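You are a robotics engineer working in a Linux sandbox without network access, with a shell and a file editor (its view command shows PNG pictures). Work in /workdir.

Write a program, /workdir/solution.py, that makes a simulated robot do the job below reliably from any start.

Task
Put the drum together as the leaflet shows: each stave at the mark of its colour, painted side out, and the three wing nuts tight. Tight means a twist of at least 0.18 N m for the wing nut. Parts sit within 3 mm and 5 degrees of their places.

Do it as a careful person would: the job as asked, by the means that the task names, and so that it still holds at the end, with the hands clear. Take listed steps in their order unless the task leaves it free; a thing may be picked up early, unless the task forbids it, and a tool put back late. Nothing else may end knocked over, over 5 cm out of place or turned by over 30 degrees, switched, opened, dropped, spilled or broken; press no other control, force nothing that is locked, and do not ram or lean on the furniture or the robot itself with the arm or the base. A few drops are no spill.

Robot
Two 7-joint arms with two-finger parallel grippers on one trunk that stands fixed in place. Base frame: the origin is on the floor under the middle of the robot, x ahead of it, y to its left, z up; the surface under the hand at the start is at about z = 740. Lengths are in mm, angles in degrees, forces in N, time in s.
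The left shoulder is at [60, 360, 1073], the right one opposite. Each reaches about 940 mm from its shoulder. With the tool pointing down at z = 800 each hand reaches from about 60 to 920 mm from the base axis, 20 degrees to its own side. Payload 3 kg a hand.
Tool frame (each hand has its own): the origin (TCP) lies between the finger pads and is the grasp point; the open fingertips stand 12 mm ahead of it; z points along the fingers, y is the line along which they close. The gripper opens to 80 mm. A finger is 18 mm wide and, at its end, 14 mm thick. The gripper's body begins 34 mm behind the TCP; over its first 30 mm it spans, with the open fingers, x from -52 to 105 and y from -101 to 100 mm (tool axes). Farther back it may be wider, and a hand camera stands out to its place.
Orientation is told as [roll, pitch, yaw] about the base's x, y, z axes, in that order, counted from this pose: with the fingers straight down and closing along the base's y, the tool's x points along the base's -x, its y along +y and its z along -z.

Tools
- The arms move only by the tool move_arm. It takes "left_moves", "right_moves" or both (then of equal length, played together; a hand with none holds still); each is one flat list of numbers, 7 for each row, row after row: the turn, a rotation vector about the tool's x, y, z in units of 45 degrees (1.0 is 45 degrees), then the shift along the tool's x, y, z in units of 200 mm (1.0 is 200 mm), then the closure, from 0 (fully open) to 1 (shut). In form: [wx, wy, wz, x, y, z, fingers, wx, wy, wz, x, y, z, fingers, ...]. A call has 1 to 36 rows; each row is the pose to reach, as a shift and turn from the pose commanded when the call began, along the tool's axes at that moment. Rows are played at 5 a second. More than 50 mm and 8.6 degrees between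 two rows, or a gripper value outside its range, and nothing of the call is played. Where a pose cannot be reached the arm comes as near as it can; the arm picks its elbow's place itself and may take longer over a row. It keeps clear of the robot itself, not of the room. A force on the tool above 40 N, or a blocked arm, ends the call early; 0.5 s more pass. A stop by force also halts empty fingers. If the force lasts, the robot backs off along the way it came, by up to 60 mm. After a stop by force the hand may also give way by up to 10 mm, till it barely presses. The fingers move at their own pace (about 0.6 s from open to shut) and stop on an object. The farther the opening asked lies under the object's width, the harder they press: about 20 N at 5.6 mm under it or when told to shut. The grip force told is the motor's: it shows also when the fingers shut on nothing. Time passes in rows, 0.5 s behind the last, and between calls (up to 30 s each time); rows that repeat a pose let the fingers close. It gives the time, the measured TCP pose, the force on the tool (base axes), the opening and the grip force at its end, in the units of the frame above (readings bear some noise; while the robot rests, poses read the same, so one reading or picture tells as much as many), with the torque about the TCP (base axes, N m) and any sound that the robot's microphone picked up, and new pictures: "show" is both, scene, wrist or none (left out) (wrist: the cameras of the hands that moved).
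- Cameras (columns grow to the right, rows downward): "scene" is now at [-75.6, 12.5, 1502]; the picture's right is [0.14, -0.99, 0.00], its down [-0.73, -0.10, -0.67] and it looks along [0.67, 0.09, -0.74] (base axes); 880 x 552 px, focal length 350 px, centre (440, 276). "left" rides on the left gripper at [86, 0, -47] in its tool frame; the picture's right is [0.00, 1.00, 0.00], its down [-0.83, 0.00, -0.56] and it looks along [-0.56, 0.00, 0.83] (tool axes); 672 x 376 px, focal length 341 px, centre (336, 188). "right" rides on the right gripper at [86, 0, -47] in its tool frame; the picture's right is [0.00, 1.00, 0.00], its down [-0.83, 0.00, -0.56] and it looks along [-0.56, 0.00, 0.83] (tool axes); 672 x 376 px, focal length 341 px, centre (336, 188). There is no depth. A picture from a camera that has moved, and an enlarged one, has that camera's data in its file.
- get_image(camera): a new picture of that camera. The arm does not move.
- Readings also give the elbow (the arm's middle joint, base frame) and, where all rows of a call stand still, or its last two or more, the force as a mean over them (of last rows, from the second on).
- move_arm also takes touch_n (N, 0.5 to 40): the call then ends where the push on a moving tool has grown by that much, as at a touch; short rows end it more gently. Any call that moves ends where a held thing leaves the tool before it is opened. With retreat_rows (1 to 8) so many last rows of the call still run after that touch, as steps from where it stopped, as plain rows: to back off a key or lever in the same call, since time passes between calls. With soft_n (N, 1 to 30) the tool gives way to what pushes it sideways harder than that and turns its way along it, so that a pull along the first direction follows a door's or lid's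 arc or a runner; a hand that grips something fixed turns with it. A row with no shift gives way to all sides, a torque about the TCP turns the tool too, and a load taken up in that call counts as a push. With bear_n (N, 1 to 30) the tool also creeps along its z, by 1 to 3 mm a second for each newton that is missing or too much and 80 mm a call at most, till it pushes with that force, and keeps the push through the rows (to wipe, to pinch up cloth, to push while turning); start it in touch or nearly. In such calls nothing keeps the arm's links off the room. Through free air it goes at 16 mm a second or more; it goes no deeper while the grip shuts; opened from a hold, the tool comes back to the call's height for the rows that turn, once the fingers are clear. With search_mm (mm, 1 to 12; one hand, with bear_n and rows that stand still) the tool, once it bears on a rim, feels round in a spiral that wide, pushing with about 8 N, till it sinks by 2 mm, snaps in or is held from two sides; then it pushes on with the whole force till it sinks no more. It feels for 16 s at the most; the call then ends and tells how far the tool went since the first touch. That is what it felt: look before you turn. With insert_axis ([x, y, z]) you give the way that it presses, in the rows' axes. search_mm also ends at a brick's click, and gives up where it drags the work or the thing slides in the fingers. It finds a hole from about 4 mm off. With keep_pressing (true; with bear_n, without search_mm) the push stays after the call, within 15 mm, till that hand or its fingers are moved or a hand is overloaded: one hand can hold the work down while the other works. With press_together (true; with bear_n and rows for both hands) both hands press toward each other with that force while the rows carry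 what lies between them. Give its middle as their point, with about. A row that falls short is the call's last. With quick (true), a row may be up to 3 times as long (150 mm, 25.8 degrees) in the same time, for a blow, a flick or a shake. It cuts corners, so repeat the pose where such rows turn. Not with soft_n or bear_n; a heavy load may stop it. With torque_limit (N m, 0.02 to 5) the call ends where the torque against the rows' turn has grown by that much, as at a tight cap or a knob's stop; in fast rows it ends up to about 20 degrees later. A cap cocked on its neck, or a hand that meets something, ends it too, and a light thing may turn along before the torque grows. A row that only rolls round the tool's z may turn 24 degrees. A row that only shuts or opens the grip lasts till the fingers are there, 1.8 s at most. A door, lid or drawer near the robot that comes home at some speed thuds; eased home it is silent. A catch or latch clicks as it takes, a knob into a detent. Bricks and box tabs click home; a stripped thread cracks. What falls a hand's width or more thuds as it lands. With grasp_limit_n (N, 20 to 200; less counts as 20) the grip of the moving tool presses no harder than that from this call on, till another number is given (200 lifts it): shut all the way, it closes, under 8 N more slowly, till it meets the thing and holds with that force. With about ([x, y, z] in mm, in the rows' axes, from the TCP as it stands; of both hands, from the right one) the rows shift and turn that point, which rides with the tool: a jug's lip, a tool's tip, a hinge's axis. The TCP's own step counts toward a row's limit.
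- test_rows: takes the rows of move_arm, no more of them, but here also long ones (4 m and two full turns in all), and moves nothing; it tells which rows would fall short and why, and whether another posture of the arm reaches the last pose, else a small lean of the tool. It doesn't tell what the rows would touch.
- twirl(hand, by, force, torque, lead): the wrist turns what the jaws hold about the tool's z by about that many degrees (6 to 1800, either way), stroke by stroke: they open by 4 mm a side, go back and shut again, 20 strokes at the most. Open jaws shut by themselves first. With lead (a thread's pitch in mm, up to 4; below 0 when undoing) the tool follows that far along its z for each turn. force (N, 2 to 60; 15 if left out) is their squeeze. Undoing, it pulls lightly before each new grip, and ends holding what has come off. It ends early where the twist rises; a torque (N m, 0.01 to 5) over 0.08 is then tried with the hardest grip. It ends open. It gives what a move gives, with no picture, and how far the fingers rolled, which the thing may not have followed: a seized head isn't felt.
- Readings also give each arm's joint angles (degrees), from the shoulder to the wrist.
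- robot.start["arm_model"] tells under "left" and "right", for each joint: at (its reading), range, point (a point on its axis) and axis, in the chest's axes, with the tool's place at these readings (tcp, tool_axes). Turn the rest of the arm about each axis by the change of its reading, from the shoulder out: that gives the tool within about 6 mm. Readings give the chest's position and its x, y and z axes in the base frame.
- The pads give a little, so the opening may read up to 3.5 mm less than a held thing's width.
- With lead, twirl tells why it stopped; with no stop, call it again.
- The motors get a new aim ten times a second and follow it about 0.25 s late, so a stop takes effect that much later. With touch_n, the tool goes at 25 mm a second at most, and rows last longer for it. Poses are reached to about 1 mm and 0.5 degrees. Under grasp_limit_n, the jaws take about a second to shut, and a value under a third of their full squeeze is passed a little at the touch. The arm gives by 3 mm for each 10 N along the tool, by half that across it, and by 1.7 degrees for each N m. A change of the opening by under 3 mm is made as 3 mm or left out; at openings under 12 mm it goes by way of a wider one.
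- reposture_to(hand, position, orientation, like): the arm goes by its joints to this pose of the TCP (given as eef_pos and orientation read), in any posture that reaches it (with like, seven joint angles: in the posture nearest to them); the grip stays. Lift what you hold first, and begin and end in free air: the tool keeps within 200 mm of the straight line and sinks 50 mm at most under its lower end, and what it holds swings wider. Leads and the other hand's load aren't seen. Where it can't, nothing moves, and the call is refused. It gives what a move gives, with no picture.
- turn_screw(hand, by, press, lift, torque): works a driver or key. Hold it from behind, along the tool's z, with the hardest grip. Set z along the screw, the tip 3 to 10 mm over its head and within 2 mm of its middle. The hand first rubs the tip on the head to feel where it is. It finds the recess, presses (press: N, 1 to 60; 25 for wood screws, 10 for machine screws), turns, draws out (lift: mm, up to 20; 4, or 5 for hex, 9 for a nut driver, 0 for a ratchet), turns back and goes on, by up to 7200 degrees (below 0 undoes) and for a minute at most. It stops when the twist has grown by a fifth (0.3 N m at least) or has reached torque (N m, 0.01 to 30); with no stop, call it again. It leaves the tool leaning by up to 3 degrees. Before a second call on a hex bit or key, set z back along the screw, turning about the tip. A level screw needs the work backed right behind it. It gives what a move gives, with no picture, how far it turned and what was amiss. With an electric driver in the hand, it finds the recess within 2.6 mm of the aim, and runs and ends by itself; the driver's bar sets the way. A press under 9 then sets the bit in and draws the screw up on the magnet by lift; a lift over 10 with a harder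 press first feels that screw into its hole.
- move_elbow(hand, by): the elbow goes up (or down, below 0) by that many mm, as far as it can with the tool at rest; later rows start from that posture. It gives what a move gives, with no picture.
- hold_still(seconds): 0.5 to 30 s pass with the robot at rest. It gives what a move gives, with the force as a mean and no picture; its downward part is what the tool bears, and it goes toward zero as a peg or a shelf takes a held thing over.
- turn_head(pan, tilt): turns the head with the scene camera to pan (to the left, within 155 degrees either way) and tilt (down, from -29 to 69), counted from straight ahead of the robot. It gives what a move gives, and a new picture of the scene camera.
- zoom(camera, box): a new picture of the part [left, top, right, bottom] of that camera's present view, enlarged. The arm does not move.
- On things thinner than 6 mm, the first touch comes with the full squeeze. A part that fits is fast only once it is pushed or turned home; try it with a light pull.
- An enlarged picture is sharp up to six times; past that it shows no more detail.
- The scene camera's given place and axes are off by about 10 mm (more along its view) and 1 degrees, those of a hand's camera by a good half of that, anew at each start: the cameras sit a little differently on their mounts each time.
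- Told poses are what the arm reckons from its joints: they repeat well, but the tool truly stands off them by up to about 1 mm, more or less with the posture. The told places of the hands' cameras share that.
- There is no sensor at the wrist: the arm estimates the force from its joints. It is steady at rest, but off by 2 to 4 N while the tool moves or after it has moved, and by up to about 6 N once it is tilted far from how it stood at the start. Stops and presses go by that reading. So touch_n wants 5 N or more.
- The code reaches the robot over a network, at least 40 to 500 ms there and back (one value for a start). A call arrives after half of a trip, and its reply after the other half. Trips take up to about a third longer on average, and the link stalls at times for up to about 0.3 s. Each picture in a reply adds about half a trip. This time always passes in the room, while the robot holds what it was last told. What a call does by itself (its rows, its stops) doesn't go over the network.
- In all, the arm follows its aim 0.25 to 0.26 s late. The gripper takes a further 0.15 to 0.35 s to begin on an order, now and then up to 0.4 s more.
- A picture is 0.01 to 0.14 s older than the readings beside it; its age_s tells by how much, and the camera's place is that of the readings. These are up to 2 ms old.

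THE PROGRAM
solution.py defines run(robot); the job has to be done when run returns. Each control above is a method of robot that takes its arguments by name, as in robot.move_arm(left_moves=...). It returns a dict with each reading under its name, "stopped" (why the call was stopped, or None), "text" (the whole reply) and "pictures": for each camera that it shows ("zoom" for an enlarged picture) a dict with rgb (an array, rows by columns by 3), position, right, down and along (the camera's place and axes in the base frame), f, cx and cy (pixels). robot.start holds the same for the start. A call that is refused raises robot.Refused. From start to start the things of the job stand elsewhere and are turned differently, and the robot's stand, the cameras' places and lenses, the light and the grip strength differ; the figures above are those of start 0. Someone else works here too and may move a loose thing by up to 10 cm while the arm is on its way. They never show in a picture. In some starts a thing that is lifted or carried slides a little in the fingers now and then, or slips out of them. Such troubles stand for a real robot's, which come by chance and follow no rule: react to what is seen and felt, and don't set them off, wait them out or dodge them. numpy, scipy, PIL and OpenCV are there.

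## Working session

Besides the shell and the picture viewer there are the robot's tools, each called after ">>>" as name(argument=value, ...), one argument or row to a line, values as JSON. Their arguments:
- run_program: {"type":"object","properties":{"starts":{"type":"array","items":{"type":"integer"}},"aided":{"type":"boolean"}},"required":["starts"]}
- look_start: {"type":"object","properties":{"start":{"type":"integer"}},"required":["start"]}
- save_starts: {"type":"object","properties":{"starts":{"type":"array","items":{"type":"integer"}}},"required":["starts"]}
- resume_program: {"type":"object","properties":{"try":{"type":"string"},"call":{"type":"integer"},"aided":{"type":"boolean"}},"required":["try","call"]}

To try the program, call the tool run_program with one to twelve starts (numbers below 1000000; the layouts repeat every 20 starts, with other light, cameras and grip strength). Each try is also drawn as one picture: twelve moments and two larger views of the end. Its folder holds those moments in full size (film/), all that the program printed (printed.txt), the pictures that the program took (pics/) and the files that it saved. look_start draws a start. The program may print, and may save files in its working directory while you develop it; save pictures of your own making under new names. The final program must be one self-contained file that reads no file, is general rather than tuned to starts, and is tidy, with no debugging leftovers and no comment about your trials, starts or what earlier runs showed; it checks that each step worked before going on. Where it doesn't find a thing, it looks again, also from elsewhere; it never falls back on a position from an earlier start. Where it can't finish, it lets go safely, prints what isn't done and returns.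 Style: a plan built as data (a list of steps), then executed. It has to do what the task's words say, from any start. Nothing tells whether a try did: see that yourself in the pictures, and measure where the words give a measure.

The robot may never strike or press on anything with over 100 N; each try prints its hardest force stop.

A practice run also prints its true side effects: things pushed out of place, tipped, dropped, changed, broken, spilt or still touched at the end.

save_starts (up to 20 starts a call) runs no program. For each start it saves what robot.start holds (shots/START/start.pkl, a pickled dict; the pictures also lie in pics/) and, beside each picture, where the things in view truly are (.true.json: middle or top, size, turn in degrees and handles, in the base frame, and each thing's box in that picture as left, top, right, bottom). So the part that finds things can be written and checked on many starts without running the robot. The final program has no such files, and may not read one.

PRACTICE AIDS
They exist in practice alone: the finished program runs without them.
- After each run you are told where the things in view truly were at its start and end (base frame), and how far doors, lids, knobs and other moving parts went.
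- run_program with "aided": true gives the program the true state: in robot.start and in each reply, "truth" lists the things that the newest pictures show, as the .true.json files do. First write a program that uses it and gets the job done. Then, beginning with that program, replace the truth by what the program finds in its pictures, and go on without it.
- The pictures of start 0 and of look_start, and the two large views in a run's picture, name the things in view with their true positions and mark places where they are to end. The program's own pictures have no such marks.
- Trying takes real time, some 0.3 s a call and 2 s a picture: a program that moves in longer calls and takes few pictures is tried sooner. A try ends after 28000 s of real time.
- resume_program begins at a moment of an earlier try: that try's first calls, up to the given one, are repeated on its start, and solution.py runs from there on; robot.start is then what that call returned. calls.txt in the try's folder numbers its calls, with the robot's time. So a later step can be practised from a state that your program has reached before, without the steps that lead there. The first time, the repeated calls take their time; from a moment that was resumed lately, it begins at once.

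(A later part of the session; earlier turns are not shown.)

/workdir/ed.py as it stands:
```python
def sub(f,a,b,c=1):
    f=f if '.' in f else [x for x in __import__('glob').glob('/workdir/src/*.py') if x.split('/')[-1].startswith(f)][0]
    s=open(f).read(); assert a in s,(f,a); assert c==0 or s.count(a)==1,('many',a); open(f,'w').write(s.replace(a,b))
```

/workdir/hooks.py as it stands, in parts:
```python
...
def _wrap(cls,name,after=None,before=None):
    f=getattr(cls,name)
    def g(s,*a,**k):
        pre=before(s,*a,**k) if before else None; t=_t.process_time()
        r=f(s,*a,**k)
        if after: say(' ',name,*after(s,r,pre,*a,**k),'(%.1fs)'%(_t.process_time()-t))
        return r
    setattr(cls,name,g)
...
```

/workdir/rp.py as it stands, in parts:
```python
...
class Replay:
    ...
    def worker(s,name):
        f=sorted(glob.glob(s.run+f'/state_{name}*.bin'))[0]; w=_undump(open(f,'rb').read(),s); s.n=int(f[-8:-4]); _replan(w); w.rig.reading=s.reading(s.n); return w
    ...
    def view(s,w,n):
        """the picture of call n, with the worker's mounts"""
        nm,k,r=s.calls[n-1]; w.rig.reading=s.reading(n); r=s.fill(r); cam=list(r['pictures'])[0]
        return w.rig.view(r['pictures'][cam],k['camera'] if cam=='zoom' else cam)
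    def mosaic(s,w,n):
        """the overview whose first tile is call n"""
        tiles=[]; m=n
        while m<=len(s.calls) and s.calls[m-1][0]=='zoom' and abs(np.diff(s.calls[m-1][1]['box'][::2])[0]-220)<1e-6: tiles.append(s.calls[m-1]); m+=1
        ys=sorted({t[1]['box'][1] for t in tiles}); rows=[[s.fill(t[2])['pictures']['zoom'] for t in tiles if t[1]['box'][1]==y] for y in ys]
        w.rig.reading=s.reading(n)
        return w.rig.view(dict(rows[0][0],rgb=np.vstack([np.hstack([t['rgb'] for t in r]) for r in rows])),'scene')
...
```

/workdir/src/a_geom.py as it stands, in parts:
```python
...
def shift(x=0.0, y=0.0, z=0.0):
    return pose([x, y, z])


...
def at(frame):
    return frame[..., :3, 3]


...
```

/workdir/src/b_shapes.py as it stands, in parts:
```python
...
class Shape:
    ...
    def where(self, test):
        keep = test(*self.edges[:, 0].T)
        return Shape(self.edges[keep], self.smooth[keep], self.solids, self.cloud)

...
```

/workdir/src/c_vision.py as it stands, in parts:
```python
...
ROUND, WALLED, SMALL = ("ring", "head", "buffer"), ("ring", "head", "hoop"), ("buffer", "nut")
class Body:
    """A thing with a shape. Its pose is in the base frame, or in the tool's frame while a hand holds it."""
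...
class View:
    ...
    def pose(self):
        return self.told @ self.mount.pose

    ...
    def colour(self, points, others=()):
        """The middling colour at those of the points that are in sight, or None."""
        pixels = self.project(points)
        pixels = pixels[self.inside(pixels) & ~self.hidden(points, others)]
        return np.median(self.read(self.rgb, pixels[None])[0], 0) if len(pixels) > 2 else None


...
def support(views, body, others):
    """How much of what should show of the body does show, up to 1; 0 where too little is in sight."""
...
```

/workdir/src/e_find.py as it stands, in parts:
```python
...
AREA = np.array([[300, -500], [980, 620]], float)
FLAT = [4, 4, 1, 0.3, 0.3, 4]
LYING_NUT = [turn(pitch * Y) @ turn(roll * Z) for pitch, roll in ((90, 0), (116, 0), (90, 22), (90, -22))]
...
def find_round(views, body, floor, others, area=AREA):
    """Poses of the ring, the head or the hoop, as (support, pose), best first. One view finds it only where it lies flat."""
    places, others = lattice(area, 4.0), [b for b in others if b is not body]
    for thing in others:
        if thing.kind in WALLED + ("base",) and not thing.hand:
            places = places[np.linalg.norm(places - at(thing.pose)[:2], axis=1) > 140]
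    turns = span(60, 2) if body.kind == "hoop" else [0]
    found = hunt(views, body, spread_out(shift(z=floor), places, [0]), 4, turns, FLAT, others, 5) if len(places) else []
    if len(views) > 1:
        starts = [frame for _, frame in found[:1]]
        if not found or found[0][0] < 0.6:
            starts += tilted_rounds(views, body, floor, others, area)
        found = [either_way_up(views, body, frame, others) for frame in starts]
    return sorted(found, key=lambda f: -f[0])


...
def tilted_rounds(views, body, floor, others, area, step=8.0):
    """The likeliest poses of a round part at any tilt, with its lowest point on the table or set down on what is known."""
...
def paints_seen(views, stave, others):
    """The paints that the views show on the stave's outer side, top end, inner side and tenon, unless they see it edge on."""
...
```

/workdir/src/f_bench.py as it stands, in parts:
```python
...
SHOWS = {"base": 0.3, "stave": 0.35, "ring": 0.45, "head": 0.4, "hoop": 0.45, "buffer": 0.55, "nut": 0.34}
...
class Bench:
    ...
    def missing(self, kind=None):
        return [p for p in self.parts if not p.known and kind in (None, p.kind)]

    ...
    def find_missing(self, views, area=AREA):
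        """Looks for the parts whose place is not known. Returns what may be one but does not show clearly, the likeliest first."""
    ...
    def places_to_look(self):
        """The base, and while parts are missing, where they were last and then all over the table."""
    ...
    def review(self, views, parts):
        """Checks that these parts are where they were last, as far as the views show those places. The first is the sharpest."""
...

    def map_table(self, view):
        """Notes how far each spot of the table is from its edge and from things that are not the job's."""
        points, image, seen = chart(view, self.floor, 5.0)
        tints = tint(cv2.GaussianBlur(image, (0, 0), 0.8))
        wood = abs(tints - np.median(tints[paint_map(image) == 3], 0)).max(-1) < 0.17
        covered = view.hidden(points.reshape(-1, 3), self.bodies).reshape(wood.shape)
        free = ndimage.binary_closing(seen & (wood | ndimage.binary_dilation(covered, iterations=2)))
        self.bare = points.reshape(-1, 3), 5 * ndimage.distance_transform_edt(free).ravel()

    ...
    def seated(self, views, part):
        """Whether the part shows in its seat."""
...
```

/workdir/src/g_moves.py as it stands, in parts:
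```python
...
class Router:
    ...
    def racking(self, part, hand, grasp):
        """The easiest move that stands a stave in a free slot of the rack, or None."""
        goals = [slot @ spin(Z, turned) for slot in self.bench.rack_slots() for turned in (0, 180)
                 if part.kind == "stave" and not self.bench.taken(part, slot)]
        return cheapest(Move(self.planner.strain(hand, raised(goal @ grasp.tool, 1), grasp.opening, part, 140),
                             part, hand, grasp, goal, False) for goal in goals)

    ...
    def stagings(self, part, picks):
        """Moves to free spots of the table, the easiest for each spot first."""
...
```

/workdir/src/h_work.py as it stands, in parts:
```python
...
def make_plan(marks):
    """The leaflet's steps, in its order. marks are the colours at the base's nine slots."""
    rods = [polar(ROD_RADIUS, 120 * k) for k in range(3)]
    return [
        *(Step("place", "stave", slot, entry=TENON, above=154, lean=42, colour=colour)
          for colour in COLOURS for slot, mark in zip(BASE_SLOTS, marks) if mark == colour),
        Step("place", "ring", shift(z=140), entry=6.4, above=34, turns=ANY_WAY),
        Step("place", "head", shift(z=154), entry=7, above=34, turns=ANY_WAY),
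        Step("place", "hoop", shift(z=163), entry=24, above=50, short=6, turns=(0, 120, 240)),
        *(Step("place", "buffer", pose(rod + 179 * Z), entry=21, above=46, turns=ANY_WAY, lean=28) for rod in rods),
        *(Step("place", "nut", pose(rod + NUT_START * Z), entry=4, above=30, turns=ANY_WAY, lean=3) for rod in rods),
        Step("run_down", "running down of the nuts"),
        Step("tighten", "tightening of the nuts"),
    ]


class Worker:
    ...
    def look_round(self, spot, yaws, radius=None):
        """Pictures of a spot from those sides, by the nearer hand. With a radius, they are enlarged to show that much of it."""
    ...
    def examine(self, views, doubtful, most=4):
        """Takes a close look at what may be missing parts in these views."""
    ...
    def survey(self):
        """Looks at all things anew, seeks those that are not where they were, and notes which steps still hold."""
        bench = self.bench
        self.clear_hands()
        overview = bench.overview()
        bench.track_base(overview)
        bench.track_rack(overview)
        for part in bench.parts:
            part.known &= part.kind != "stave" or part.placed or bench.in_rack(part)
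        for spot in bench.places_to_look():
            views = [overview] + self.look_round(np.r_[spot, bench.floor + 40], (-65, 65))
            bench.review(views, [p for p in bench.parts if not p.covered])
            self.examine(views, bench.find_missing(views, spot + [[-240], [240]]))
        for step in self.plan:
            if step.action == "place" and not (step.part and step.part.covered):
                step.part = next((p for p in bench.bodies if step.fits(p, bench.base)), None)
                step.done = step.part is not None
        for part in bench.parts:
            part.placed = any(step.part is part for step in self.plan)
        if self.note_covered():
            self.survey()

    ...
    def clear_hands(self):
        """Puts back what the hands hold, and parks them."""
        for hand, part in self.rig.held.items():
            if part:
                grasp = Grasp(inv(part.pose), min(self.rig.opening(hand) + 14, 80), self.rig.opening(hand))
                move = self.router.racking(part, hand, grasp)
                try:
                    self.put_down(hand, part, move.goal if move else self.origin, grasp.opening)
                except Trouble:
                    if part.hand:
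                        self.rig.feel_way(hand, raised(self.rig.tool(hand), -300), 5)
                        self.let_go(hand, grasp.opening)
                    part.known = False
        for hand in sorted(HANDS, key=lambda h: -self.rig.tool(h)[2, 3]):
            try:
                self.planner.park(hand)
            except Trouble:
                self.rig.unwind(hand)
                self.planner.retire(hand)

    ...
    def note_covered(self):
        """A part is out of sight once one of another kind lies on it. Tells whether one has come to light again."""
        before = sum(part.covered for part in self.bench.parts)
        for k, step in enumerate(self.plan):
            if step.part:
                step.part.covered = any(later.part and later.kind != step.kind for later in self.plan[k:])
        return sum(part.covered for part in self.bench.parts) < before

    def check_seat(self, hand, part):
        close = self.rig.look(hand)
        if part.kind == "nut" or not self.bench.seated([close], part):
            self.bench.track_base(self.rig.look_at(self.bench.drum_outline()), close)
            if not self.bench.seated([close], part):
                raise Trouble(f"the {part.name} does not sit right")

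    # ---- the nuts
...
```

View /workdir/v/a.png

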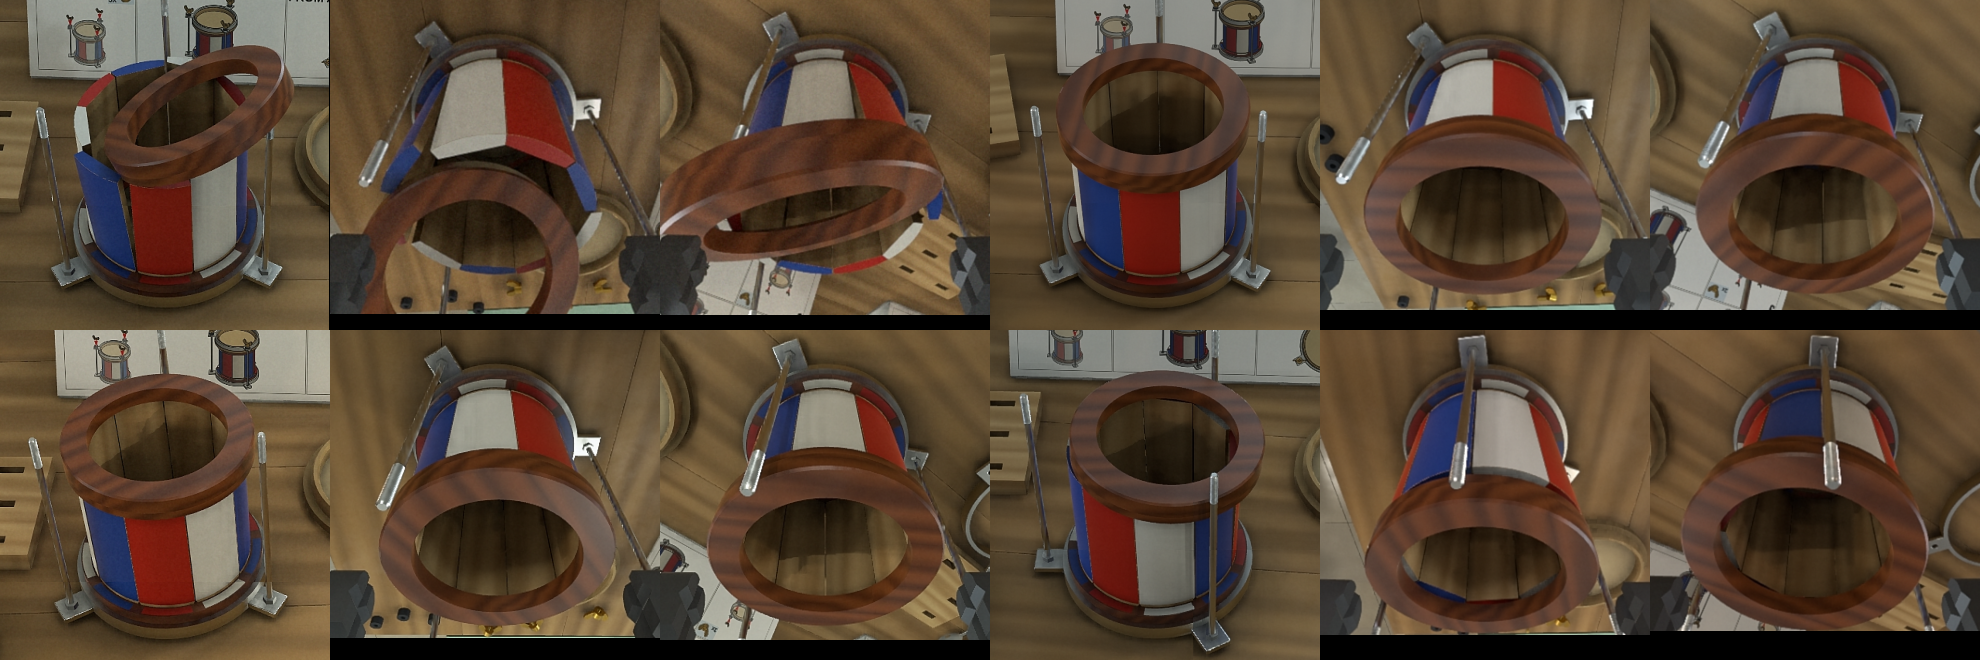

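```bash
cd /workdir && cat src/g_moves.py
```

```text
# ---------------------------------------------------------------- grasps and routes

WING_HEIGHT, WING_SPAN, WINGS_OPEN = 19.0, 39.3, 54.0


class Grasp:
    """The tool's pose in a part's frame, the opening to come with, and the width that the fingers then meet.

    In a flush one the fingertips go down till they touch what the part lies on. A rough one
    does not square the part, and serves only to fetch it to a better place.
    """

    def __init__(self, tool, opening, width, cost=0.0, flush=False, rough=False):
        self.tool, self.opening, self.width, self.cost = tool, opening, width, cost + rough
        self.flush, self.rough = flush, rough

    def unlikeness(self, grasp):
        return abs((self.tool - grasp.tool)[:3] * [30, 30, 30, 1]).sum() + 5 * abs(self.opening - grasp.opening)


def wall_grasps(shape, bearings, opening, upper, lower):
    """Grasps of a round part's wall from either face: square ones, and rough ones that lean along the wall.

    For each face are given the wall's radius and width, and the height that the fingertips reach in the two cases.
    """
    out = []
    for face, (radius, width, *tips) in (np.eye(4), upper), (spin(X, 180), lower):
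        for bearing, side, lean in grid(bearings, [-90, 90], span(38, 19)):
            axes = downward(bearing + side) @ turn(lean * Y)
            height = face[2, 2] * tips[int(lean != 0)] - 12 * axes[2, 2] + 9 * abs(axes[2, 0])
            out.append(Grasp(face @ pose(polar(radius, bearing, height), axes), opening, width, abs(lean) / 90, rough=lean != 0))
    return [g for g in out if hand_gaps(g.tool, g.opening, shape.cloud)[4:].min() > 4]


def closing(ways, leans, tilts=(0,)):
    """Tool axes that come from above and close along those directions, with leans about that line and tilts of it."""
    square = [turn(swing(way * [1, 1, 0], way)) @ downward(heading(way) + side) for way in np.reshape(ways, (-1, 3)) for side in (-90, 90)]
    return [axes @ turn(lean * Y) @ turn(tilt * X) for axes in square for lean in leans for tilt in tilts]


def low_grasps(part, point, attitudes, floor, opening, width, cost=0.0, flush=False, rough=False, least=1.5):
    """Grasps with the fingers as far past the point as the floor lets them go, but the TCP short of it by least."""
    out = []
    for axes in (axes for axes in attitudes if axes[2, 2] < -0.45):
        tool = pose(apply(part.pose, point), axes) @ shift(x=np.sign(round(axes[2, 0], 3)) * max(3.3, 6.4 * abs(axes[2, 0])))
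        lowest = tool[2, 3] + 12 * axes[2, 2] - 9 * abs(axes[2, 0]) - (opening / 2 + 14) * abs(axes[2, 1])
        depth = max((floor + (1 if flush else 2) - lowest) / -axes[2, 2], least)
        if depth < 9.5 + flush:
            out.append(Grasp(inv(part.pose) @ backed(tool, depth), opening, width, cost + angle(axes[:, 2], -Z) / 150,
                             flush and depth > least, rough))
    return out


TOP_GRASPS = [Grasp(pose(-4 * Z, downward(yaw) @ turn(lean * Y)), 26, 10.5, abs(lean) / 90)
              for yaw in (0, 180) for lean in (0, -12, 12, -26, 26, -40, 40)]


def stave_grasps(stave, floor):
    """By the faces at its top end; else across its width, squarely or askew; else by the faces elsewhere."""
    across, face = stave.pose[:3, 0], stave.pose[:3, 1]
    across, leans, out = across * [1, 1, abs(across[2]) > 0.14], (0, -20, 20, -38, 38), []
    askew = turn(np.outer([-32, -17, 17, 32], Z)) @ across
    for down in 90, 70, 110, 48, 26:
        point, cost = [0, 2.5, -down], abs(down - 80) / 100
        out += low_grasps(stave, point, closing(across, leans), floor - 1, 62, 46, cost, True)
        out += low_grasps(stave, point, closing(across, leans), floor, 56, 46, cost + 1, least=8)
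        out += low_grasps(stave, point, closing(across, leans, (-7, 7)), floor - 1, 58, 46, cost, True, True)
        out += low_grasps(stave, point, closing(askew, leans[:3]), floor - 1, 80, 53, cost, True, True)
        for x in -17, 17:
            out += low_grasps(stave, [x, 0, -down], closing(face, leans), floor, 26, 10.5, cost, rough=True)
    for y, down in itertools.product((1.4, -3, 6), (6, 114)):
        out += low_grasps(stave, [0, y, -down], closing(across, leans), floor, 58, 46, rough=True)
    out += low_grasps(stave, [0, 0, -128], closing(face, leans), floor, 24, 7, rough=True, least=4)
    return TOP_GRASPS + [g for g in out if hand_gaps(g.tool, g.opening, STAVE.cloud)[4:].min() > 4]


def nut_grasps(nut, floor):
    """By the tips of its wings; roughly also by its barrel, or aslant."""
    leans = (0, -9, 9, -20, 20, -29, 29, -43, 43)
    if abs(nut.pose[2, 2]) > 0.7:
        wings = heading(nut.pose[:, 1])
        return low_grasps(nut, 17.5 * Z, closing(polar(1, wings), leans), floor, WINGS_OPEN, WING_SPAN) \
            + low_grasps(nut, 17.5 * Z, closing(polar(1, wings), leans, (-12, 12)), floor, WINGS_OPEN, WING_SPAN, rough=True) \
            + low_grasps(nut, 8 * Z, closing(polar(1, wings + np.array([60, 90, 120])), leans), floor, 44, 18, rough=True)
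    wings, roll = heading(nut.pose[:, 2]) + 90, abs(nut.pose[2, 1])
    tips = (15.5 if nut.pose[2, 2] < -0.25 else 17.5) * Z
    out = low_grasps(nut, tips, closing(polar(1, wings), leans[:3] if roll > 0.12 else leans), floor, WINGS_OPEN, WING_SPAN - 3 * roll, 0, True)
    out += low_grasps(nut, 10 * Z, closing(polar(1, wings + 90), leans), floor, 42, 20, 0.3, True, True)
    for side in -1, 1:
        aslant = nut.pose[:3, :3] @ [0, 0.77 * side, -0.63] * [1, 1, 0]
        out += low_grasps(nut, [0, -3.4 * side, 13], closing(aslant, leans), floor, 50, 35, 0, True, True)
    return out


def buffer_grasps(buffer, floor):
    """Across its axis; roughly also with the hand tilted, or by its ends."""
    leans, point = (0, -12, 12, -26, 26, -45, 45), 6 * Z + 3 * buffer.pose[2, :3]
    if abs(buffer.pose[2, 2]) > 0.7:
        return low_grasps(buffer, 6 * Z, closing(polar(1, np.arange(0, 180, 30)), leans), floor, 34, 19) \
            + low_grasps(buffer, point, closing(polar(1, np.arange(0, 180, 10)), span(36, 9), (0, -9, 9)), floor, 28, 19, 0, True, True)
    ends = heading(buffer.pose[:, 2])
    return low_grasps(buffer, 6 * Z, closing(polar(1, ends + 90), leans), floor, 36, 19) \
        + low_grasps(buffer, point, closing(polar(1, ends + span(40, 20)), leans, (0, -12, 12)), floor, 36, 14, rough=True)


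def presses_on(part):
    """The shut fingertips on the part's top, over its middle or farther along a stave. They count as grasps of no width."""
    points, out = apply(part.pose, part.shape.cloud), []
    for along in span(52 if part.kind == "stave" else 0, 26):
        spot = middle_of(part) + along * part.pose[:3, 2]
        spot[2] = points[np.linalg.norm((points - spot)[:, :2], axis=1) < 14, 2].max()
        out += [Grasp(inv(part.pose) @ pose(spot, axes) @ shift(9 * np.sign(round(axes[2, 0], 3)), 0, -12), 0, 0, abs(along) / 100)
                for axes in closing(polar(1, np.arange(0, 180, 15)), span(51, 17))]
    return out


WALL_GRASPS = {
    "ring": wall_grasps(RING, span(180, 15)[1:], 40, (67.3, 21, 9, 5), (67.3, 21, 18, 18)),
    "head": wall_grasps(HEAD, span(180, 15)[1:], 20, (73.4, 6.5, 12, 10), (83, 6, 6.6, 6.6)),
    "hoop": wall_grasps(HOOP, grid(span(30, 15), [60, 180, 300]).sum(1), 18, (82.4, 5, 7, 3), (82.4, 5, 10, 13)),
}


class Planner:
    """Chooses hands, grasps and ways that keep clear of all that is known."""

    def __init__(self, rig, bench):
        self.rig, self.bench, self.tried = rig, bench, []

    def clears_table(self, tool, opening):
        low = hand_heights(tool, opening) - self.bench.floor
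        return tool[2, 2] < (0.1 if low.min() > 200 else -0.45) and low[:4].min() > -0.1 and low[4:].min() > 4

    def strain(self, hand, tool, opening, part=None, hover=40):
        """How awkward it is to come to that pose and to leave it; infinite where it cannot be done."""
        arm, floor = self.rig.arms[hand], self.bench.floor
        twist, stretch = abs(arm.wrist(tool)), max(arm.stretch(tool), arm.stretch(raised(tool, min(hover, 40))))
        if twist > 152 or max(stretch, arm.stretch(raised(tool, hover))) > 706 or not self.clears_table(tool, opening):
            return np.inf
        cloud, tree = self.bench.obstacles(part)
        gaps = hand_gaps(tool, opening, cloud)
        fingers, body = gaps[:4].min(), min(gaps[4:].min(), hand_heights(tool, opening)[4:].min() - floor)
        if fingers < 0.7 or body < 4 or hand_gaps(backed(tool, 38), opening, cloud, 3).min() < 2:
            return np.inf
        if overhung(tool, cloud, 3) or overhung(backed(tool, 38), cloud, 3):
            return np.inf
        joints = arm.posture(tool)
        room = -1 if joints is None else arm.gap(joints, tree, floor)
        if room < 8:
            return np.inf
        return (np.exp(-fingers / 5) + 2 * np.exp(-body / 10) + 2 * np.exp(-room / 20) + (twist / 150) ** 4
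                + (max(stretch - 640, 0) / 66) ** 2 + angle(tool[:3, 2], -Z) / 120 + 0.8 * arm.overbent(joints))

    def grasps(self, part):
        if part.kind in WALLED:
            return WALL_GRASPS[part.kind]
        return {"stave": stave_grasps, "nut": nut_grasps, "buffer": buffer_grasps}[part.kind](part, self.bench.level_under(part))

    def repeats(self, tool):
        """How often a hand has gone for about that pose before, and the part is there still."""
        return sum(norm(at(tool) - at(t)) < 7 and abs(tool - t)[:3, :3].max() < 0.25 for t in self.tried)

    def rated(self, part, grasps):
        """Those of the grasps that can be made, as (cost, hand, grasp), the easiest first."""
        picks = [(grasp.cost + self.strain(hand, tool, grasp.opening, part) + self.repeats(tool), hand, grasp)
                 for grasp in grasps for hand in HANDS for tool in [part.pose @ grasp.tool]]
        return sorted((p for p in picks if p[0] < np.inf), key=lambda p: p[0])

    def picks(self, part):
        """The ways to take the part. Awkward grasps count only where the others are hard."""
        grasps = self.grasps(part)
        picks = self.rated(part, [g for g in grasps if g.cost < 1])
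        if not picks or picks[0][0] >= 2:
            picks = sorted(picks + self.rated(part, [g for g in grasps if g.cost >= 1]), key=lambda p: p[0])
        return picks

    def room_along(self, hand, path, opening):
        """The least room that the hand, the arm and what is held have along the path."""
        arm, held, floor = self.rig.arms[hand], self.rig.held[hand], self.bench.floor
        (cloud, tree), joints, least = self.bench.obstacles(), self.rig.joints(hand), np.inf
        load = apply(held.pose, held.shape.cloud[::3]) if held else None
        for tool in path:
            joints = arm.solve(tool, joints, 20)
            if joints is None:
                return -np.inf
            least = min(least, *hand_gaps(tool, opening, cloud), *hand_heights(tool, opening) - floor, arm.gap(joints, tree, floor) + 8)
            if held:
                points = apply(tool, load)
                least = min(least, tree.query(points, distance_upper_bound=60)[0].min(), points[:, 2].min() - floor)
        return least

    def way(self, hand, goal, width):
        """The stops of a way that goes up as far as is needed and across to over the goal, or None."""
        arm, start, ways = self.rig.arms[hand], self.rig.tool(hand), []
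        for height in max(start[2, 3], goal[2, 3]) + np.arange(0, 360, 20):
            if ways and height > 1200:
                break
            first, last = (self.drawn_in(arm, raised(frame, height - frame[2, 3])) for frame in (start, goal))
            for stops in [first, last], [first, self.midway(arm, first, last), last]:
                across = [first] + [f for a, b in zip(stops, stops[1:]) for f in arm.between(a, b, 20, 8)]
                ways.append((self.room_along(hand, across, width), stops))
                if ways[-1][0] > -np.inf:
                    break
            if ways[-1][0] > 20:
                break
        room, stops = max(ways, key=lambda w: w[0])
        return stops if room > 6 else None

    def travel(self, hand, goal, opening=None):
        """Goes up, across, and down to the pose, slowly where the hand passes close to something."""
        rig, width = self.rig, max(self.rig.opening(hand), opening or 0)
        stops = self.way(hand, goal, width)
        if not stops and (rig.joints(hand)[5] < 0 or rig.swivel(hand) > 40):
            rig.unwind(hand)
            stops = self.way(hand, goal, width)
        if not stops:
            raise Trouble(f"there is no way for the {hand} arm")
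        leaving, coming = (overhung(frame, self.bench.obstacles()[0], 12) for frame in (rig.tool(hand), goal))
        if leaving:
            self.creep(hand, stops[0])
        rig.move(hand, *stops, *[goal][coming:], opening=opening, step=30 if rig.held[hand] else 40)
        if coming:
            self.creep(hand, goal)

    def way_out(self, part):
        """The shifts that free a part that has been taken: up, and for a round one away from what it leans on and up past that."""
        if part.kind not in WALLED:
            return [24 * Z]
        points, tree, ways = apply(self.rig.where(part), part.shape.cloud), self.bench.obstacles()[1], []
        shares, heights = np.linspace(0.25, 1, 4)[:, None], np.arange(8, 220, 8)[:, None] * Z
        for first in 24 * Z + np.vstack([0 * Z, polar(14, span(180, 45)[1:]), polar(30, span(180, 30)[1:])]):
            aside, up = (np.minimum(tree.query(points + leg[:, None], distance_upper_bound=10)[0].min(1), 10)
                         for leg in (shares * first, first + heights))
            ways.append((aside.mean() + up.mean() - 0.01 * norm(first), [first, *(first + heights[up < 10][-1:] + 10 * Z)]))
        return max(ways, key=lambda w: w[0])[1]

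    def leave_edge(self, hand):
        """Carries the held part away from the table's edge before it goes up high."""
        rig, part = self.rig, self.rig.held[hand]
        start, middle = raised(rig.tool(hand), 20), middle_of(part, rig.where(part))

        def safety(way):
            return min(self.bench.margin(middle + way), 200) - 0.3 * norm(way)

        ways = [way for far in (70, 120, 170) for way in polar(far, span(180, 30)[1:]) if safety(way) > safety(0 * Z) + 25]
        for way in sorted(ways, key=safety, reverse=True):
            goal, width = pose(way) @ start, rig.opening(hand)
            if self.strain(hand, goal, width) < np.inf and self.room_along(hand, rig.path(hand, [start, goal], 20), width) > 12:
                rig.move(hand, start, goal, step=30)
                return

    def creep(self, hand, goal):
        start = self.rig.tool(hand)
        if self.rig.feel_way(hand, goal, 5, 10) > 4:
            self.rig.move(hand, start, step=10)
            raise Trouble(f"something is in the way of the {hand} hand")

    @staticmethod
    def drawn_in(arm, tool):
        """The pose, moved toward the shoulder if the arm would be stretched."""
        excess = max(arm.stretch(tool) - 700, 0)
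        return pose(1.2 * excess * unit((arm.points[0] - at(tool)) * [1, 1, 0])) @ tool

    @staticmethod
    def midway(arm, first, last):
        """A pose half way at a comfortable distance from the shoulder, with the tool upright."""
        middle = level(arm.between(first, last, norm(at(last) - at(first)) / 2 + 1, 400)[0] @ spin(X, 180)) @ spin(X, 180)
        way = (at(middle) - arm.points[0]) * [1, 1, 0]
        return pose(unit(way) * (np.clip(norm(way), 480, 620) - norm(way))) @ middle

    def parking(self, hand):
        return pose([380, 600 * self.rig.arms[hand].side, 1100], downward(0))

    def parked(self, hand):
        return norm(at(self.parking(hand)) - at(self.rig.tool(hand))) < 20

    def retire(self, hand):
        """Parks a hand that is above all things."""
        start = self.rig.tool(hand)
        self.rig.move(hand, raised(start, max(1100 - start[2, 3], 0)), self.parking(hand), step=45)

    def park(self, hand):
        if not self.parked(hand):
            self.travel(hand, self.parking(hand))
        if self.rig.swivel(hand) > 40:
            self.rig.unwind(hand)
            self.rig.move(hand, self.parking(hand))

    def call_up(self, hand):
        """Makes room for that hand, and sets its posture right if need be."""
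        self.park(other(hand))
        if self.rig.swivel(hand) > 70:
            self.park(hand)


class Move:
    """One carry: a hand takes the part with a grasp and brings it to the goal, a pose of the part.

    It ends in the seat or on the table. With a second grasp, the other hand takes the part over on the way.
    """

    def __init__(self, cost, part, hand, grasp, goal, seats, second=None):
        self.cost, self.part, self.hand, self.grasp = cost, part, hand, grasp
        self.goal, self.seats, self.second = goal, seats, second


def cheapest(moves):
    return min((m for m in moves if m and m.cost < np.inf), key=lambda m: m.cost, default=None)


class Router:
    """Finds how a part gets to its seat: straight, from hand to hand, or by way of the table."""

    def __init__(self, planner):
        self.planner, self.rig, self.bench = planner, planner.rig, planner.bench

    def first_move(self, step):
        """The next move for the step. What lies on the base is cleared first, and a stray stave is used first."""
        loose = [p for p in self.bench.parts if p.known and not p.placed]
        wanted = [p for p in loose if p.name == step.name]
        strays = sorted((p for p in wanted if not self.bench.in_rack(p)), key=self.bench.on_base, reverse=True)
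        for part in loose:
            if part not in strays[:1] and self.bench.on_base(part) and (move := self.shifting(part)):
                return move
        for parts, stops in itertools.product((strays, [p for p in wanted if p not in strays]), range(3)):
            move = cheapest([self.route(step, part, stops) for part in parts])
            if move:
                return move
        for part in wanted:
            if move := self.shifting(part):
                return move
        raise Trouble(f"the {step.name} cannot be taken where it is" if wanted else f"the {step.name} is not to be found")

    def shifting(self, part):
        """Any move that brings the part to more room, or None."""
        return next(itertools.chain(self.stagings(part, self.planner.picks(part)), self.draggings(part)), None)

    def route(self, step, part, stops):
        picks = self.planner.picks(part)
        if not stops:
            return self.straight(step, part, picks) or self.passed_on(step, part, picks)
        before = part.pose
        for move in itertools.islice(self.stagings(part, picks), 18):
            part.pose = self.settled(part, move.goal)
            onward = self.route(step, part, stops - 1)
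            part.pose = before
            if onward and (onward.cost < 4 or stops > 1):
                return move
        return None

    def seating(self, step, part, hand, grasp, known):
        """The (cost, goal) of the easiest way to set the part in with that grasp."""
        best = (np.inf, None)
        for turned in step.turns:
            goal = self.bench.base.pose @ step.seat @ spin(Z, turned)
            if step.kind == "buffer" and grasp.tool[2, 2] > 0:
                goal = goal @ shift(z=12) @ spin(X, 180)
            tool = raised(goal @ grasp.tool, step.short + 1.5)
            if angle(tool[:3, 2], -Z) > step.lean or grasp.rough:
                continue
            key = hand, (np.round(tool[:3], 2) + 0.0).tobytes()
            if key not in known:
                known[key] = self.planner.strain(hand, tool, grasp.width + 8, part, step.above)
                if step.kind == "nut":
                    known[key] += abs(self.rig.arms[hand].wrist(tool) - 115) / 20
            best = min(best, (known[key], goal), key=lambda b: b[0])
        return best

    def straight(self, step, part, picks):
        best, known = None, {}
        for cost, hand, grasp in picks:
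            if best and cost > best.cost - 0.2:
                break
            more, goal = self.seating(step, part, hand, grasp, known)
            best = cheapest([best, Move(cost + more, part, hand, grasp, goal, True)])
        return best

    def passed_on(self, step, part, picks):
        """For a stave that is taken well below its top, or a round part that lies upside down: the other hand takes it over."""
        if part.kind == "stave":
            firsts, seconds = [p for p in picks if p[2].width > 40 and p[2].tool[2, 3] < -60], TOP_GRASPS
        else:
            firsts, seconds = [p for p in picks if p[2].tool[2, 2] > 0], WALL_GRASPS.get(part.kind, [])
        best, known, strain = None, {}, self.planner.strain
        for cost, hand, grasp in [p for p in firsts if seconds and not p[2].rough][:24]:
            if best and cost > best.cost - 1:
                break
            meeting, giver = self.meeting(hand, part, grasp.tool), apply(grasp.tool, HAND.cloud)
            fingers = apply(grasp.tool, grid(0, span(20, 20), span(10, 10)))
            cost += strain(hand, meeting @ grasp.tool, grasp.opening, part, 0)
            for second in (g for g in seconds if cost < np.inf and g.cost < 0.3 and g.tool[2, 2] < 0):
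                room = hand_gaps(second.tool, second.opening, np.vstack([giver, fingers])).min()
                if room > 25:
                    more, goal = self.seating(step, part, other(hand), second, known)
                    more += strain(other(hand), meeting @ second.tool, second.opening, part, 0) + 15 / room
                    best = cheapest([best, Move(cost + second.cost + more - 1.2, part, hand, grasp, goal, True, second)])
        return best

    def meeting(self, giver, part, tool):
        """The part's pose for the handing over, in which the two hands lean alike, each to its own side."""
        side = self.rig.arms[giver].side
        down, apart = -at(tool) * [1, 1, 0] if part.kind in WALLED else tool[:3, 2] - Z, tool[:3, 2] + Z
        axes = Rotation.align_vectors([-Z, -side * Y], unit([down, apart]))[0].as_matrix()
        return pose([540, 0, self.bench.floor + 380] if part.kind in WALLED else [470, -30 * side, self.bench.floor + 340], axes)

    def attitudes(self, part, grasp):
        """How the part may be turned when it is put down, as (cost, axes), the best first.

        A stave is laid flat, or so nearly that it sinks the rest of the way. A small part is set upright if it can be.
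        """
        axes, line = part.pose[:3, :3], (part.pose @ grasp.tool)[:3, 1]
        if part.kind == "stave":
            axes = turn(swing(line, line * [1, 1, 0])) @ axes
            axes, way = turn(swing(axes[:, 2], axes[:, 2] * [1, 1, 0])) @ axes, unit(line * [1, 1, 0])
            return [(abs(slope) / 25, turn(way * (slope + over)) @ axes) for slope in (0, -20, 20, -38, 38) for over in (0, 180)]
        if part.kind in WALLED:
            return [(0, turn(swing(axes[:, 2] * -grasp.tool[2, 2], Z)) @ axes)]
        ends = [axes[:, 2], -axes[:, 2]] if part.kind == "buffer" else [axes[:, 2]]
        if max(end[2] for end in ends) > 0.7:
            return [(0, turn(swing(axes[:, 2] * np.sign(axes[2, 2]), Z)) @ axes)]
        if grasp.rough:
            return [(0, axes)]
        out = [(8, turn(swing(axes[:, 2], axes[:, 2] * [1, 1, 0])) @ axes)]
        for end, tilt in itertools.product(ends, (0, 12, 24, 34)):
            way = line * np.sign(np.cross(end, Z) @ line)
            out.append((tilt / 30, turn(way * (angle(end, Z) - tilt)) @ axes))
        return sorted(out, key=lambda o: o[0])

    def settled(self, part, goal):
        """How the part comes to rest when it is let go in that pose. A nut on its side may well tip onto its wings."""
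        axes = goal[:3, :3]
        if self.bench.in_rack(Body(part.kind, part.shape, goal)):
            return goal
        upright = abs(axes[2, 2]) > 0.7 and part.kind != "stave"
        lying = polar(1, heading(axes[:, 2]), -0.49 * (part.kind == "nut"))
        axes = turn(swing(axes[:, 2], Z * np.sign(axes[2, 2]) if upright else lying)) @ axes
        if part.kind == "stave":
            axes = turn(swing(axes[:, 1], Z if axes[2, 1] > -0.1 else -Z)) @ axes
        return pose(middle_of(part, goal) * [1, 1, 0]) @ resting(part.shape, axes, self.bench.floor)

    def racking(self, part, hand, grasp):
        """The easiest move that stands a stave in a free slot of the rack, or None."""
        goals = [slot @ spin(Z, turned) for slot in self.bench.rack_slots() for turned in (0, 180)
                 if part.kind == "stave" and not self.bench.taken(part, slot)]
        return cheapest(Move(self.planner.strain(hand, raised(goal @ grasp.tool, 1), grasp.opening, part, 140),
                             part, hand, grasp, goal, False) for goal in goals)

    def leeways(self, part):
        """Shifts along the table that take the part to more room or nearer the robot and past nothing, the best first."""
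        points, middle, tree = apply(part.pose, part.shape.cloud), middle_of(part), self.bench.obstacles(part)[1]

        def merit(way):
            rooms = [tree.query(points + share * way)[0].min() for share in np.linspace(0, 1, int(norm(way) / 8) + 2)]
            free = min(rooms) > min(rooms[0] - 1, 6) and self.bench.margin(middle + way) > min(self.bench.margin(middle) - 5, 50)
            return min(rooms[-1], 50) - 0.15 * norm((middle + way)[:2] - HANDY) - 0.05 * norm(way) if free else -np.inf

        ways = np.concatenate([polar(far, heading(part.pose[:, 2]) + span(180, 360 / count)[1:])
                               for far, count in ((20, 8), (35, 12), (55, 12), (80, 18), (130, 24))])
        merits = np.array([merit(way) for way in ways])
        return ways[np.argsort(-merits)[:np.isfinite(merits).sum()]]

    def draggings(self, part):
        """Moves that draw a low part, with the shut fingers pressed on its top, to where it can be taken or else a bit that way."""
        planner, before, cloud = self.planner, part.pose, self.bench.obstacles(part)[0]
        if np.ptp(apply(before, part.shape.cloud)[:, 2]) > 70 or part.kind in WALLED:
            return

        def frees(way):
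            part.pose = pose(way) @ before
            picks, part.pose = planner.picks(part), before
            return bool(picks) and picks[0][0] < 6

        presses = planner.rated(part, presses_on(part))[:30]
        ways = self.leeways(part)[:24 * bool(presses)]
        for way in itertools.chain(filter(frees, ways), 18 * unit(ways)):
            shifts = pose(np.linspace(1.2 * way, 0 * way, int(norm(way) / 6), endpoint=False))
            for cost, hand, grasp in presses:
                tools = shifts @ before @ grasp.tool
                if planner.strain(hand, tools[0], 0, part) < np.inf and min(hand_gaps(t, 0, cloud).min() for t in tools) > 2.5:
                    yield Move(cost, part, hand, grasp, shifts[0] @ before, False)

    def stagings(self, part, picks):
        """Moves to free spots of the table, the easiest for each spot first."""
        room = {"stave": 72, "ring": 85, "head": 92, "hoop": 112}.get(part.kind, 40)
        ways = [Move(cost + more, part, hand, grasp, resting(part.shape, axes, self.bench.floor), False)
                for cost, hand, grasp in picks[:60] for more, axes in self.attitudes(part, grasp)]
        ways = [w for w in ways if self.planner.clears_table(raised(w.goal @ w.grasp.tool, 1), w.grasp.opening)]
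        for spot in self.bench.free_spots(room, part):
            moves = []
            for way in sorted(ways, key=lambda w: w.cost)[:24]:
                if not any(m.cost < way.cost - 1 for m in moves):
                    for goal in spread_out(way.goal, spot[None], span(180, 45)[1:]):
                        strain = self.planner.strain(way.hand, raised(goal @ way.grasp.tool, 1), way.grasp.opening, part)
                        moves += [Move(way.cost + strain, part, way.hand, way.grasp, goal, False)] if strain < np.inf else []
            kept = []
            for move in sorted(moves, key=lambda m: m.cost):
                if len(kept) < 6 and all(norm(turn_of(inv(k.goal) @ move.goal)) > 40 for k in kept):
                    kept.append(move)
                    yield move
```

```bash
cd /workdir && grep -h "TROUBLE" runs/04[0-9]_*/log.txt runs/05[0-2]_*/log.txt | sed 's/red\|white\|blue//; s/left\|right hand//' | sort | uniq -c | sort -rn | head -24
```

```text
     27 !! TROUBLE there is no way for the  arm
     23 !! TROUBLE injected drop
     21 !! TROUBLE there is no way for the right arm
     13 !! TROUBLE the  stave cannot be taken where it is
     10 !! TROUBLE the nut is not to be found
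     10 !! TROUBLE the  stave is not where it was
      7 !! TROUBLE the  stave slipped from the fingers
      6 !! TROUBLE the nut cannot be taken where it is
      4 !! TROUBLE the right arm fell short: stopped in row 26 (): the force on the tool passed its limit at 40 N (the readings are from after the stop); the commanded pose is now the measu one
      4 !! TROUBLE the  stave is not to be found
      3 !! TROUBLE the ring is not to be found
      3 !! TROUBLE the nut slipped from the fingers
      3 !! TROUBLE the hoop slipped from the fingers
      3 !! TROUBLE the hoop is not to be found
      3 !! TROUBLE the buffer is not where it was
      2 !! TROUBLE the right arm fell short: out of reach
      2 !! TROUBLE the nut does not get to its place
      2 !! TROUBLE the head does not sit right
      2 !! TROUBLE the buffer does not sit right
      2 !! TROUBLE the  stave does not go in
      2 !! TROUBLE the  hand missed the  stave
      2 !! TROUBLE something is in the way of the fingers at the hoop
      2 !! TROUBLE something is in the way of the fingers at the buffer
      2 !! TROUBLE something is in the way of the fingers at the  stave
```

```bash
cd /workdir && cp -r src src_054 && cat > e1.py <<'E'
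from ed import sub
sub('f_', '''    def map_table(self, view):''', '''    def review_shell(self, views):
        """Checks that the staves in the base still stand, by their paint or their edges. Tells whether one has gone."""
        staves = [p for p in self.bodies if p.kind == "stave" and p.placed and not p.covered]
        for stave in staves:
            outer, top = paints_seen(views, stave, [b for b in self.bodies if b is not stave])[:2]
            stave.known = not outer + top or stave.colour in outer + top or support(views, stave, self.bodies) > SHOWS["stave"]
        return not all(stave.known for stave in staves)

    def map_table(self, view):''')
sub('h_', '''        for spot in bench.places_to_look():
            views = [overview] + self.look_round(np.r_[spot, bench.floor + 40], (-65, 65))
            bench.review(views, [p for p in bench.parts if not p.covered])
            self.examine(views, bench.find_missing(views, spot + [[-240], [240]]))
''', '''        of_drum = None
        for spot in bench.places_to_look():
            views = [overview] + self.look_round(np.r_[spot, bench.floor + 40], (-65, 65))
            bench.review(views, [p for p in bench.parts if not p.covered and not (p.placed and p.kind == "stave")])
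            self.examine(views, bench.find_missing(views, spot + [[-240], [240]]))
            of_drum = of_drum or views
        fallen = not any(part.kind in WALLED for part in bench.missing()) and bench.review_shell(of_drum)
''')
sub('h_', '''        if self.note_covered():
            self.survey()''', '''        if self.note_covered() or fallen:
            self.survey()''')
sub('h_', '''            if not self.bench.seated([close], part):
                raise Trouble''', '''            if not self.bench.seated([close], part):
                part.known = part.kind != "stave"
                raise Trouble''')
sub('h_', '''                move = self.router.racking(part, hand, grasp)
''', '''                probe = Body(part.kind, part.shape, self.rig.where(part))
                move = self.router.racking(part, hand, grasp) or next(self.router.stagings(probe, [(0, hand, grasp)]), None)
''')
sub('e_', '''            starts += tilted_rounds(views, body, floor, others, area)
''', '''            starts += tilted_rounds(views, body, floor, others, area)
            starts += [b.pose @ shift(z=SEAT_HEIGHTS[body.kind]) for b in others if b.kind == "base"]
''')
sub('e_', '''FLAT = [4,''', '''SEAT_HEIGHTS = {"ring": 140, "head": 154, "hoop": 163}
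FLAT = [4,''')
sub('h_', 'shift(z=140)', 'shift(z=SEAT_HEIGHTS["ring"])')
sub('h_', 'shift(z=154)', 'shift(z=SEAT_HEIGHTS["head"])')
sub('h_', 'shift(z=163)', 'shift(z=SEAT_HEIGHTS["hoop"])')
E
python e1.py && cat >> hooks.py <<'E'
_wrap(Bench,'review_shell',lambda s,r,p,v:(r,[(b.colour[0],round(support(v,b,s.bodies),2),[''.join(x[0] for x in q) for q in paints_seen(v,b,[o for o in s.bodies if o is not b])[:2]]) for b in s.parts if b.kind=='stave' and b.placed and not b.covered]))
E
cat > t61.py <<'E'
from rp import *
import sys
for run,st in (('054_start141','99_0326'),('054_start137','99_0340'),('054_start138','99_0306'),('054_start144','99_0265'),('054_start144','99_0282')):
    R=Replay(run); w=R.worker(st); n=R.n; b=w.bench
    calls=[i+1 for i,c in enumerate(R.calls) if c[0] in('zoom','get_image') and i+1>n]
    hv=[i for i in calls if R.calls[i-1][0]=='get_image'][:2]
    vs=[R.mosaic(w,calls[0])]+[R.view(w,i) for i in hv]
    print(run,st)
    for s in w.plan[:9]:
        if s.part: s.part.pose=b.base.pose@s.seat
    b.find_missing(vs,at(b.base.pose)[:2]+[[-240],[240]]) if st!='99_0282' else None
    b.review_shell(vs)
E
cat build.py | head -30; python build.py && python t61.py 2>&1 | cut -c1-420
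```

```text
"""build.py [final] | [stop=N] [state=file] [patch=file]"""
import sys,glob,base64
A=dict(a.split('=',1) if '=' in a else (a,1) for a in sys.argv[1:])
s=''.join(open(f).read() for f in sorted(glob.glob('/workdir/src/*.py')))
if 'final' not in A:
    st=base64.b64encode(open(A['state'],'rb').read()).decode() if 'state' in A else ''
    s+=f"\nFIRST={int(A['state'][-8:-4]) if 'state' in A else 0}\nDROPS={A.get('drops',0)}\nFAIL1={A.get('fail1',0)}\nTIMES={A.get('times',1)}\nDROPMAX={A.get('rows',30)}\nDROPP={A.get('p',1)}\nDROPKIND={A.get('kinds','stave').split(',')}\nSTOP={A.get('stop',99)}\nSTATE={st!r}\nPATCH={open(A['patch']).read() if 'patch' in A else ''!r}\n"+open('/workdir/hooks.py').read()
open('/workdir/solution.py','w').write(s); compile(s,'solution.py','exec'); print(len(s.split('\n')),'lines')
2731 lines
054_start141 99_0326
  sightings ring 3 area [584.  55.] [(0.62, [563.0, 25.0, 909.0]), (0.31, [562.0, 25.0, 907.0]), (0.23, [562.0, 30.0, 913.0]), (0.19, [556.0, 30.0, 908.0])] (16.1s)
  identify ring [560.9   21.23 900.61 -26.13  13.56  -2.35] z [0.24 0.43 0.87] y [-0.01  0.9  -0.44] (0.0s)
  find_missing [('ring', [561.0, 21.0, 901.0, -26.0, 14.0, -2.0])] (16.1s)
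  review_shell False [('b', 0.36, ['b', 'www']), ('r', 0.29, ['', 'rrr']), ('w', 0.46, ['w', 'www']), ('r', 0.51, ['rr', 'w']), ('w', 0.68, ['ww', 'w']), ('b', 0.63, ['b', 'b']), ('w', 0.2, ['', 'www']), ('b', 0.62, ['', 'bbb']), ('r', 0.58, ['r', 'rrr'])] (0.8s)
054_start137 99_0340
  sightings ring 3 area [580.  54.] [(0.51, [579.0, 54.0, 889.0]), (0.5, [579.0, 54.0, 889.0]), (0.5, [579.0, 54.0, 889.0]), (0.17, [652.0, -146.0, 771.0])] (17.4s)
  identify ring [579.32  54.44 878.8    0.16  -0.23   8.17] z [-0. -0.  1.] y [-0.14  0.99  0.  ] (0.0s)
  find_missing [('ring', [579.0, 54.0, 879.0, 0.0, -0.0, 8.0])] (17.4s)
  review_shell False [('b', 0.56, ['', '']), ('r', 0.37, ['rr', '']), ('w', 0.61, ['w', '']), ('r', 0.62, ['', '']), ('w', 0.56, ['ww', '']), ('b', 0.62, ['b', '']), ('w', 0.74, ['', '']), ('b', 0.59, ['', '']), ('r', 0.63, ['r', ''])] (0.9s)
054_start138 99_0306
  sightings ring 3 area [630. 105.] [(0.49, [630.0, 105.0, 888.0]), (0.49, [630.0, 105.0, 888.0]), (0.48, [631.0, 105.0, 888.0]), (0.3, [629.0, 105.0, 888.0])] (17.2s)
  find_missing [('ring', None)] (17.2s)
  review_shell True [('b', 0.33, ['b', 'www']), ('r', 0.2, ['ww', 'www']), ('w', 0.22, ['w', 'www']), ('r', 0.27, ['rr', 'www']), ('w', 0.38, ['ww', 'www']), ('b', 0.32, ['b', 'www']), ('w', 0.27, ['www', 'www']), ('b', 0.25, ['ww', 'www']), ('r', 0.3, ['r', 'www'])] (0.8s)
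054_start144 99_0265
  sightings ring 3 area [578.  95.] [(0.55, [575.0, 83.0, 893.0]), (0.54, [575.0, 83.0, 893.0]), (0.54, [575.0, 83.0, 893.0]), (0.27, [575.0, 83.0, 889.0])] (16.4s)
  identify ring [575.19  83.42 883.38   4.09  -0.7   -1.13] z [-0.01 -0.07  1.  ] y [0.02 1.   0.07] (0.0s)
  find_missing [('ring', [575.0, 83.0, 883.0, 4.0, -1.0, -1.0])] (16.4s)
  review_shell False [('b', 0.62, ['b', '']), ('r', 0.48, ['', '']), ('w', 0.6, ['ww', 'w']), ('r', 0.47, ['', 'rrr']), ('w', 0.64, ['', 'www']), ('b', 0.59, ['bb', 'b']), ('w', 0.58, ['w', 'w']), ('b', 0.53, ['', '']), ('r', 0.49, ['r', ''])] (0.8s)
054_start144 99_0282
  review_shell False [('b', 0.66, ['b', 'bbb']), ('r', 0.56, ['', 'rrr']), ('w', 0.69, ['ww', 'www']), ('b', 0.58, ['bb', 'bbb']), ('w', 0.7, ['w', 'www']), ('r', 0.56, ['r', 'rrr'])] (0.5s)
```

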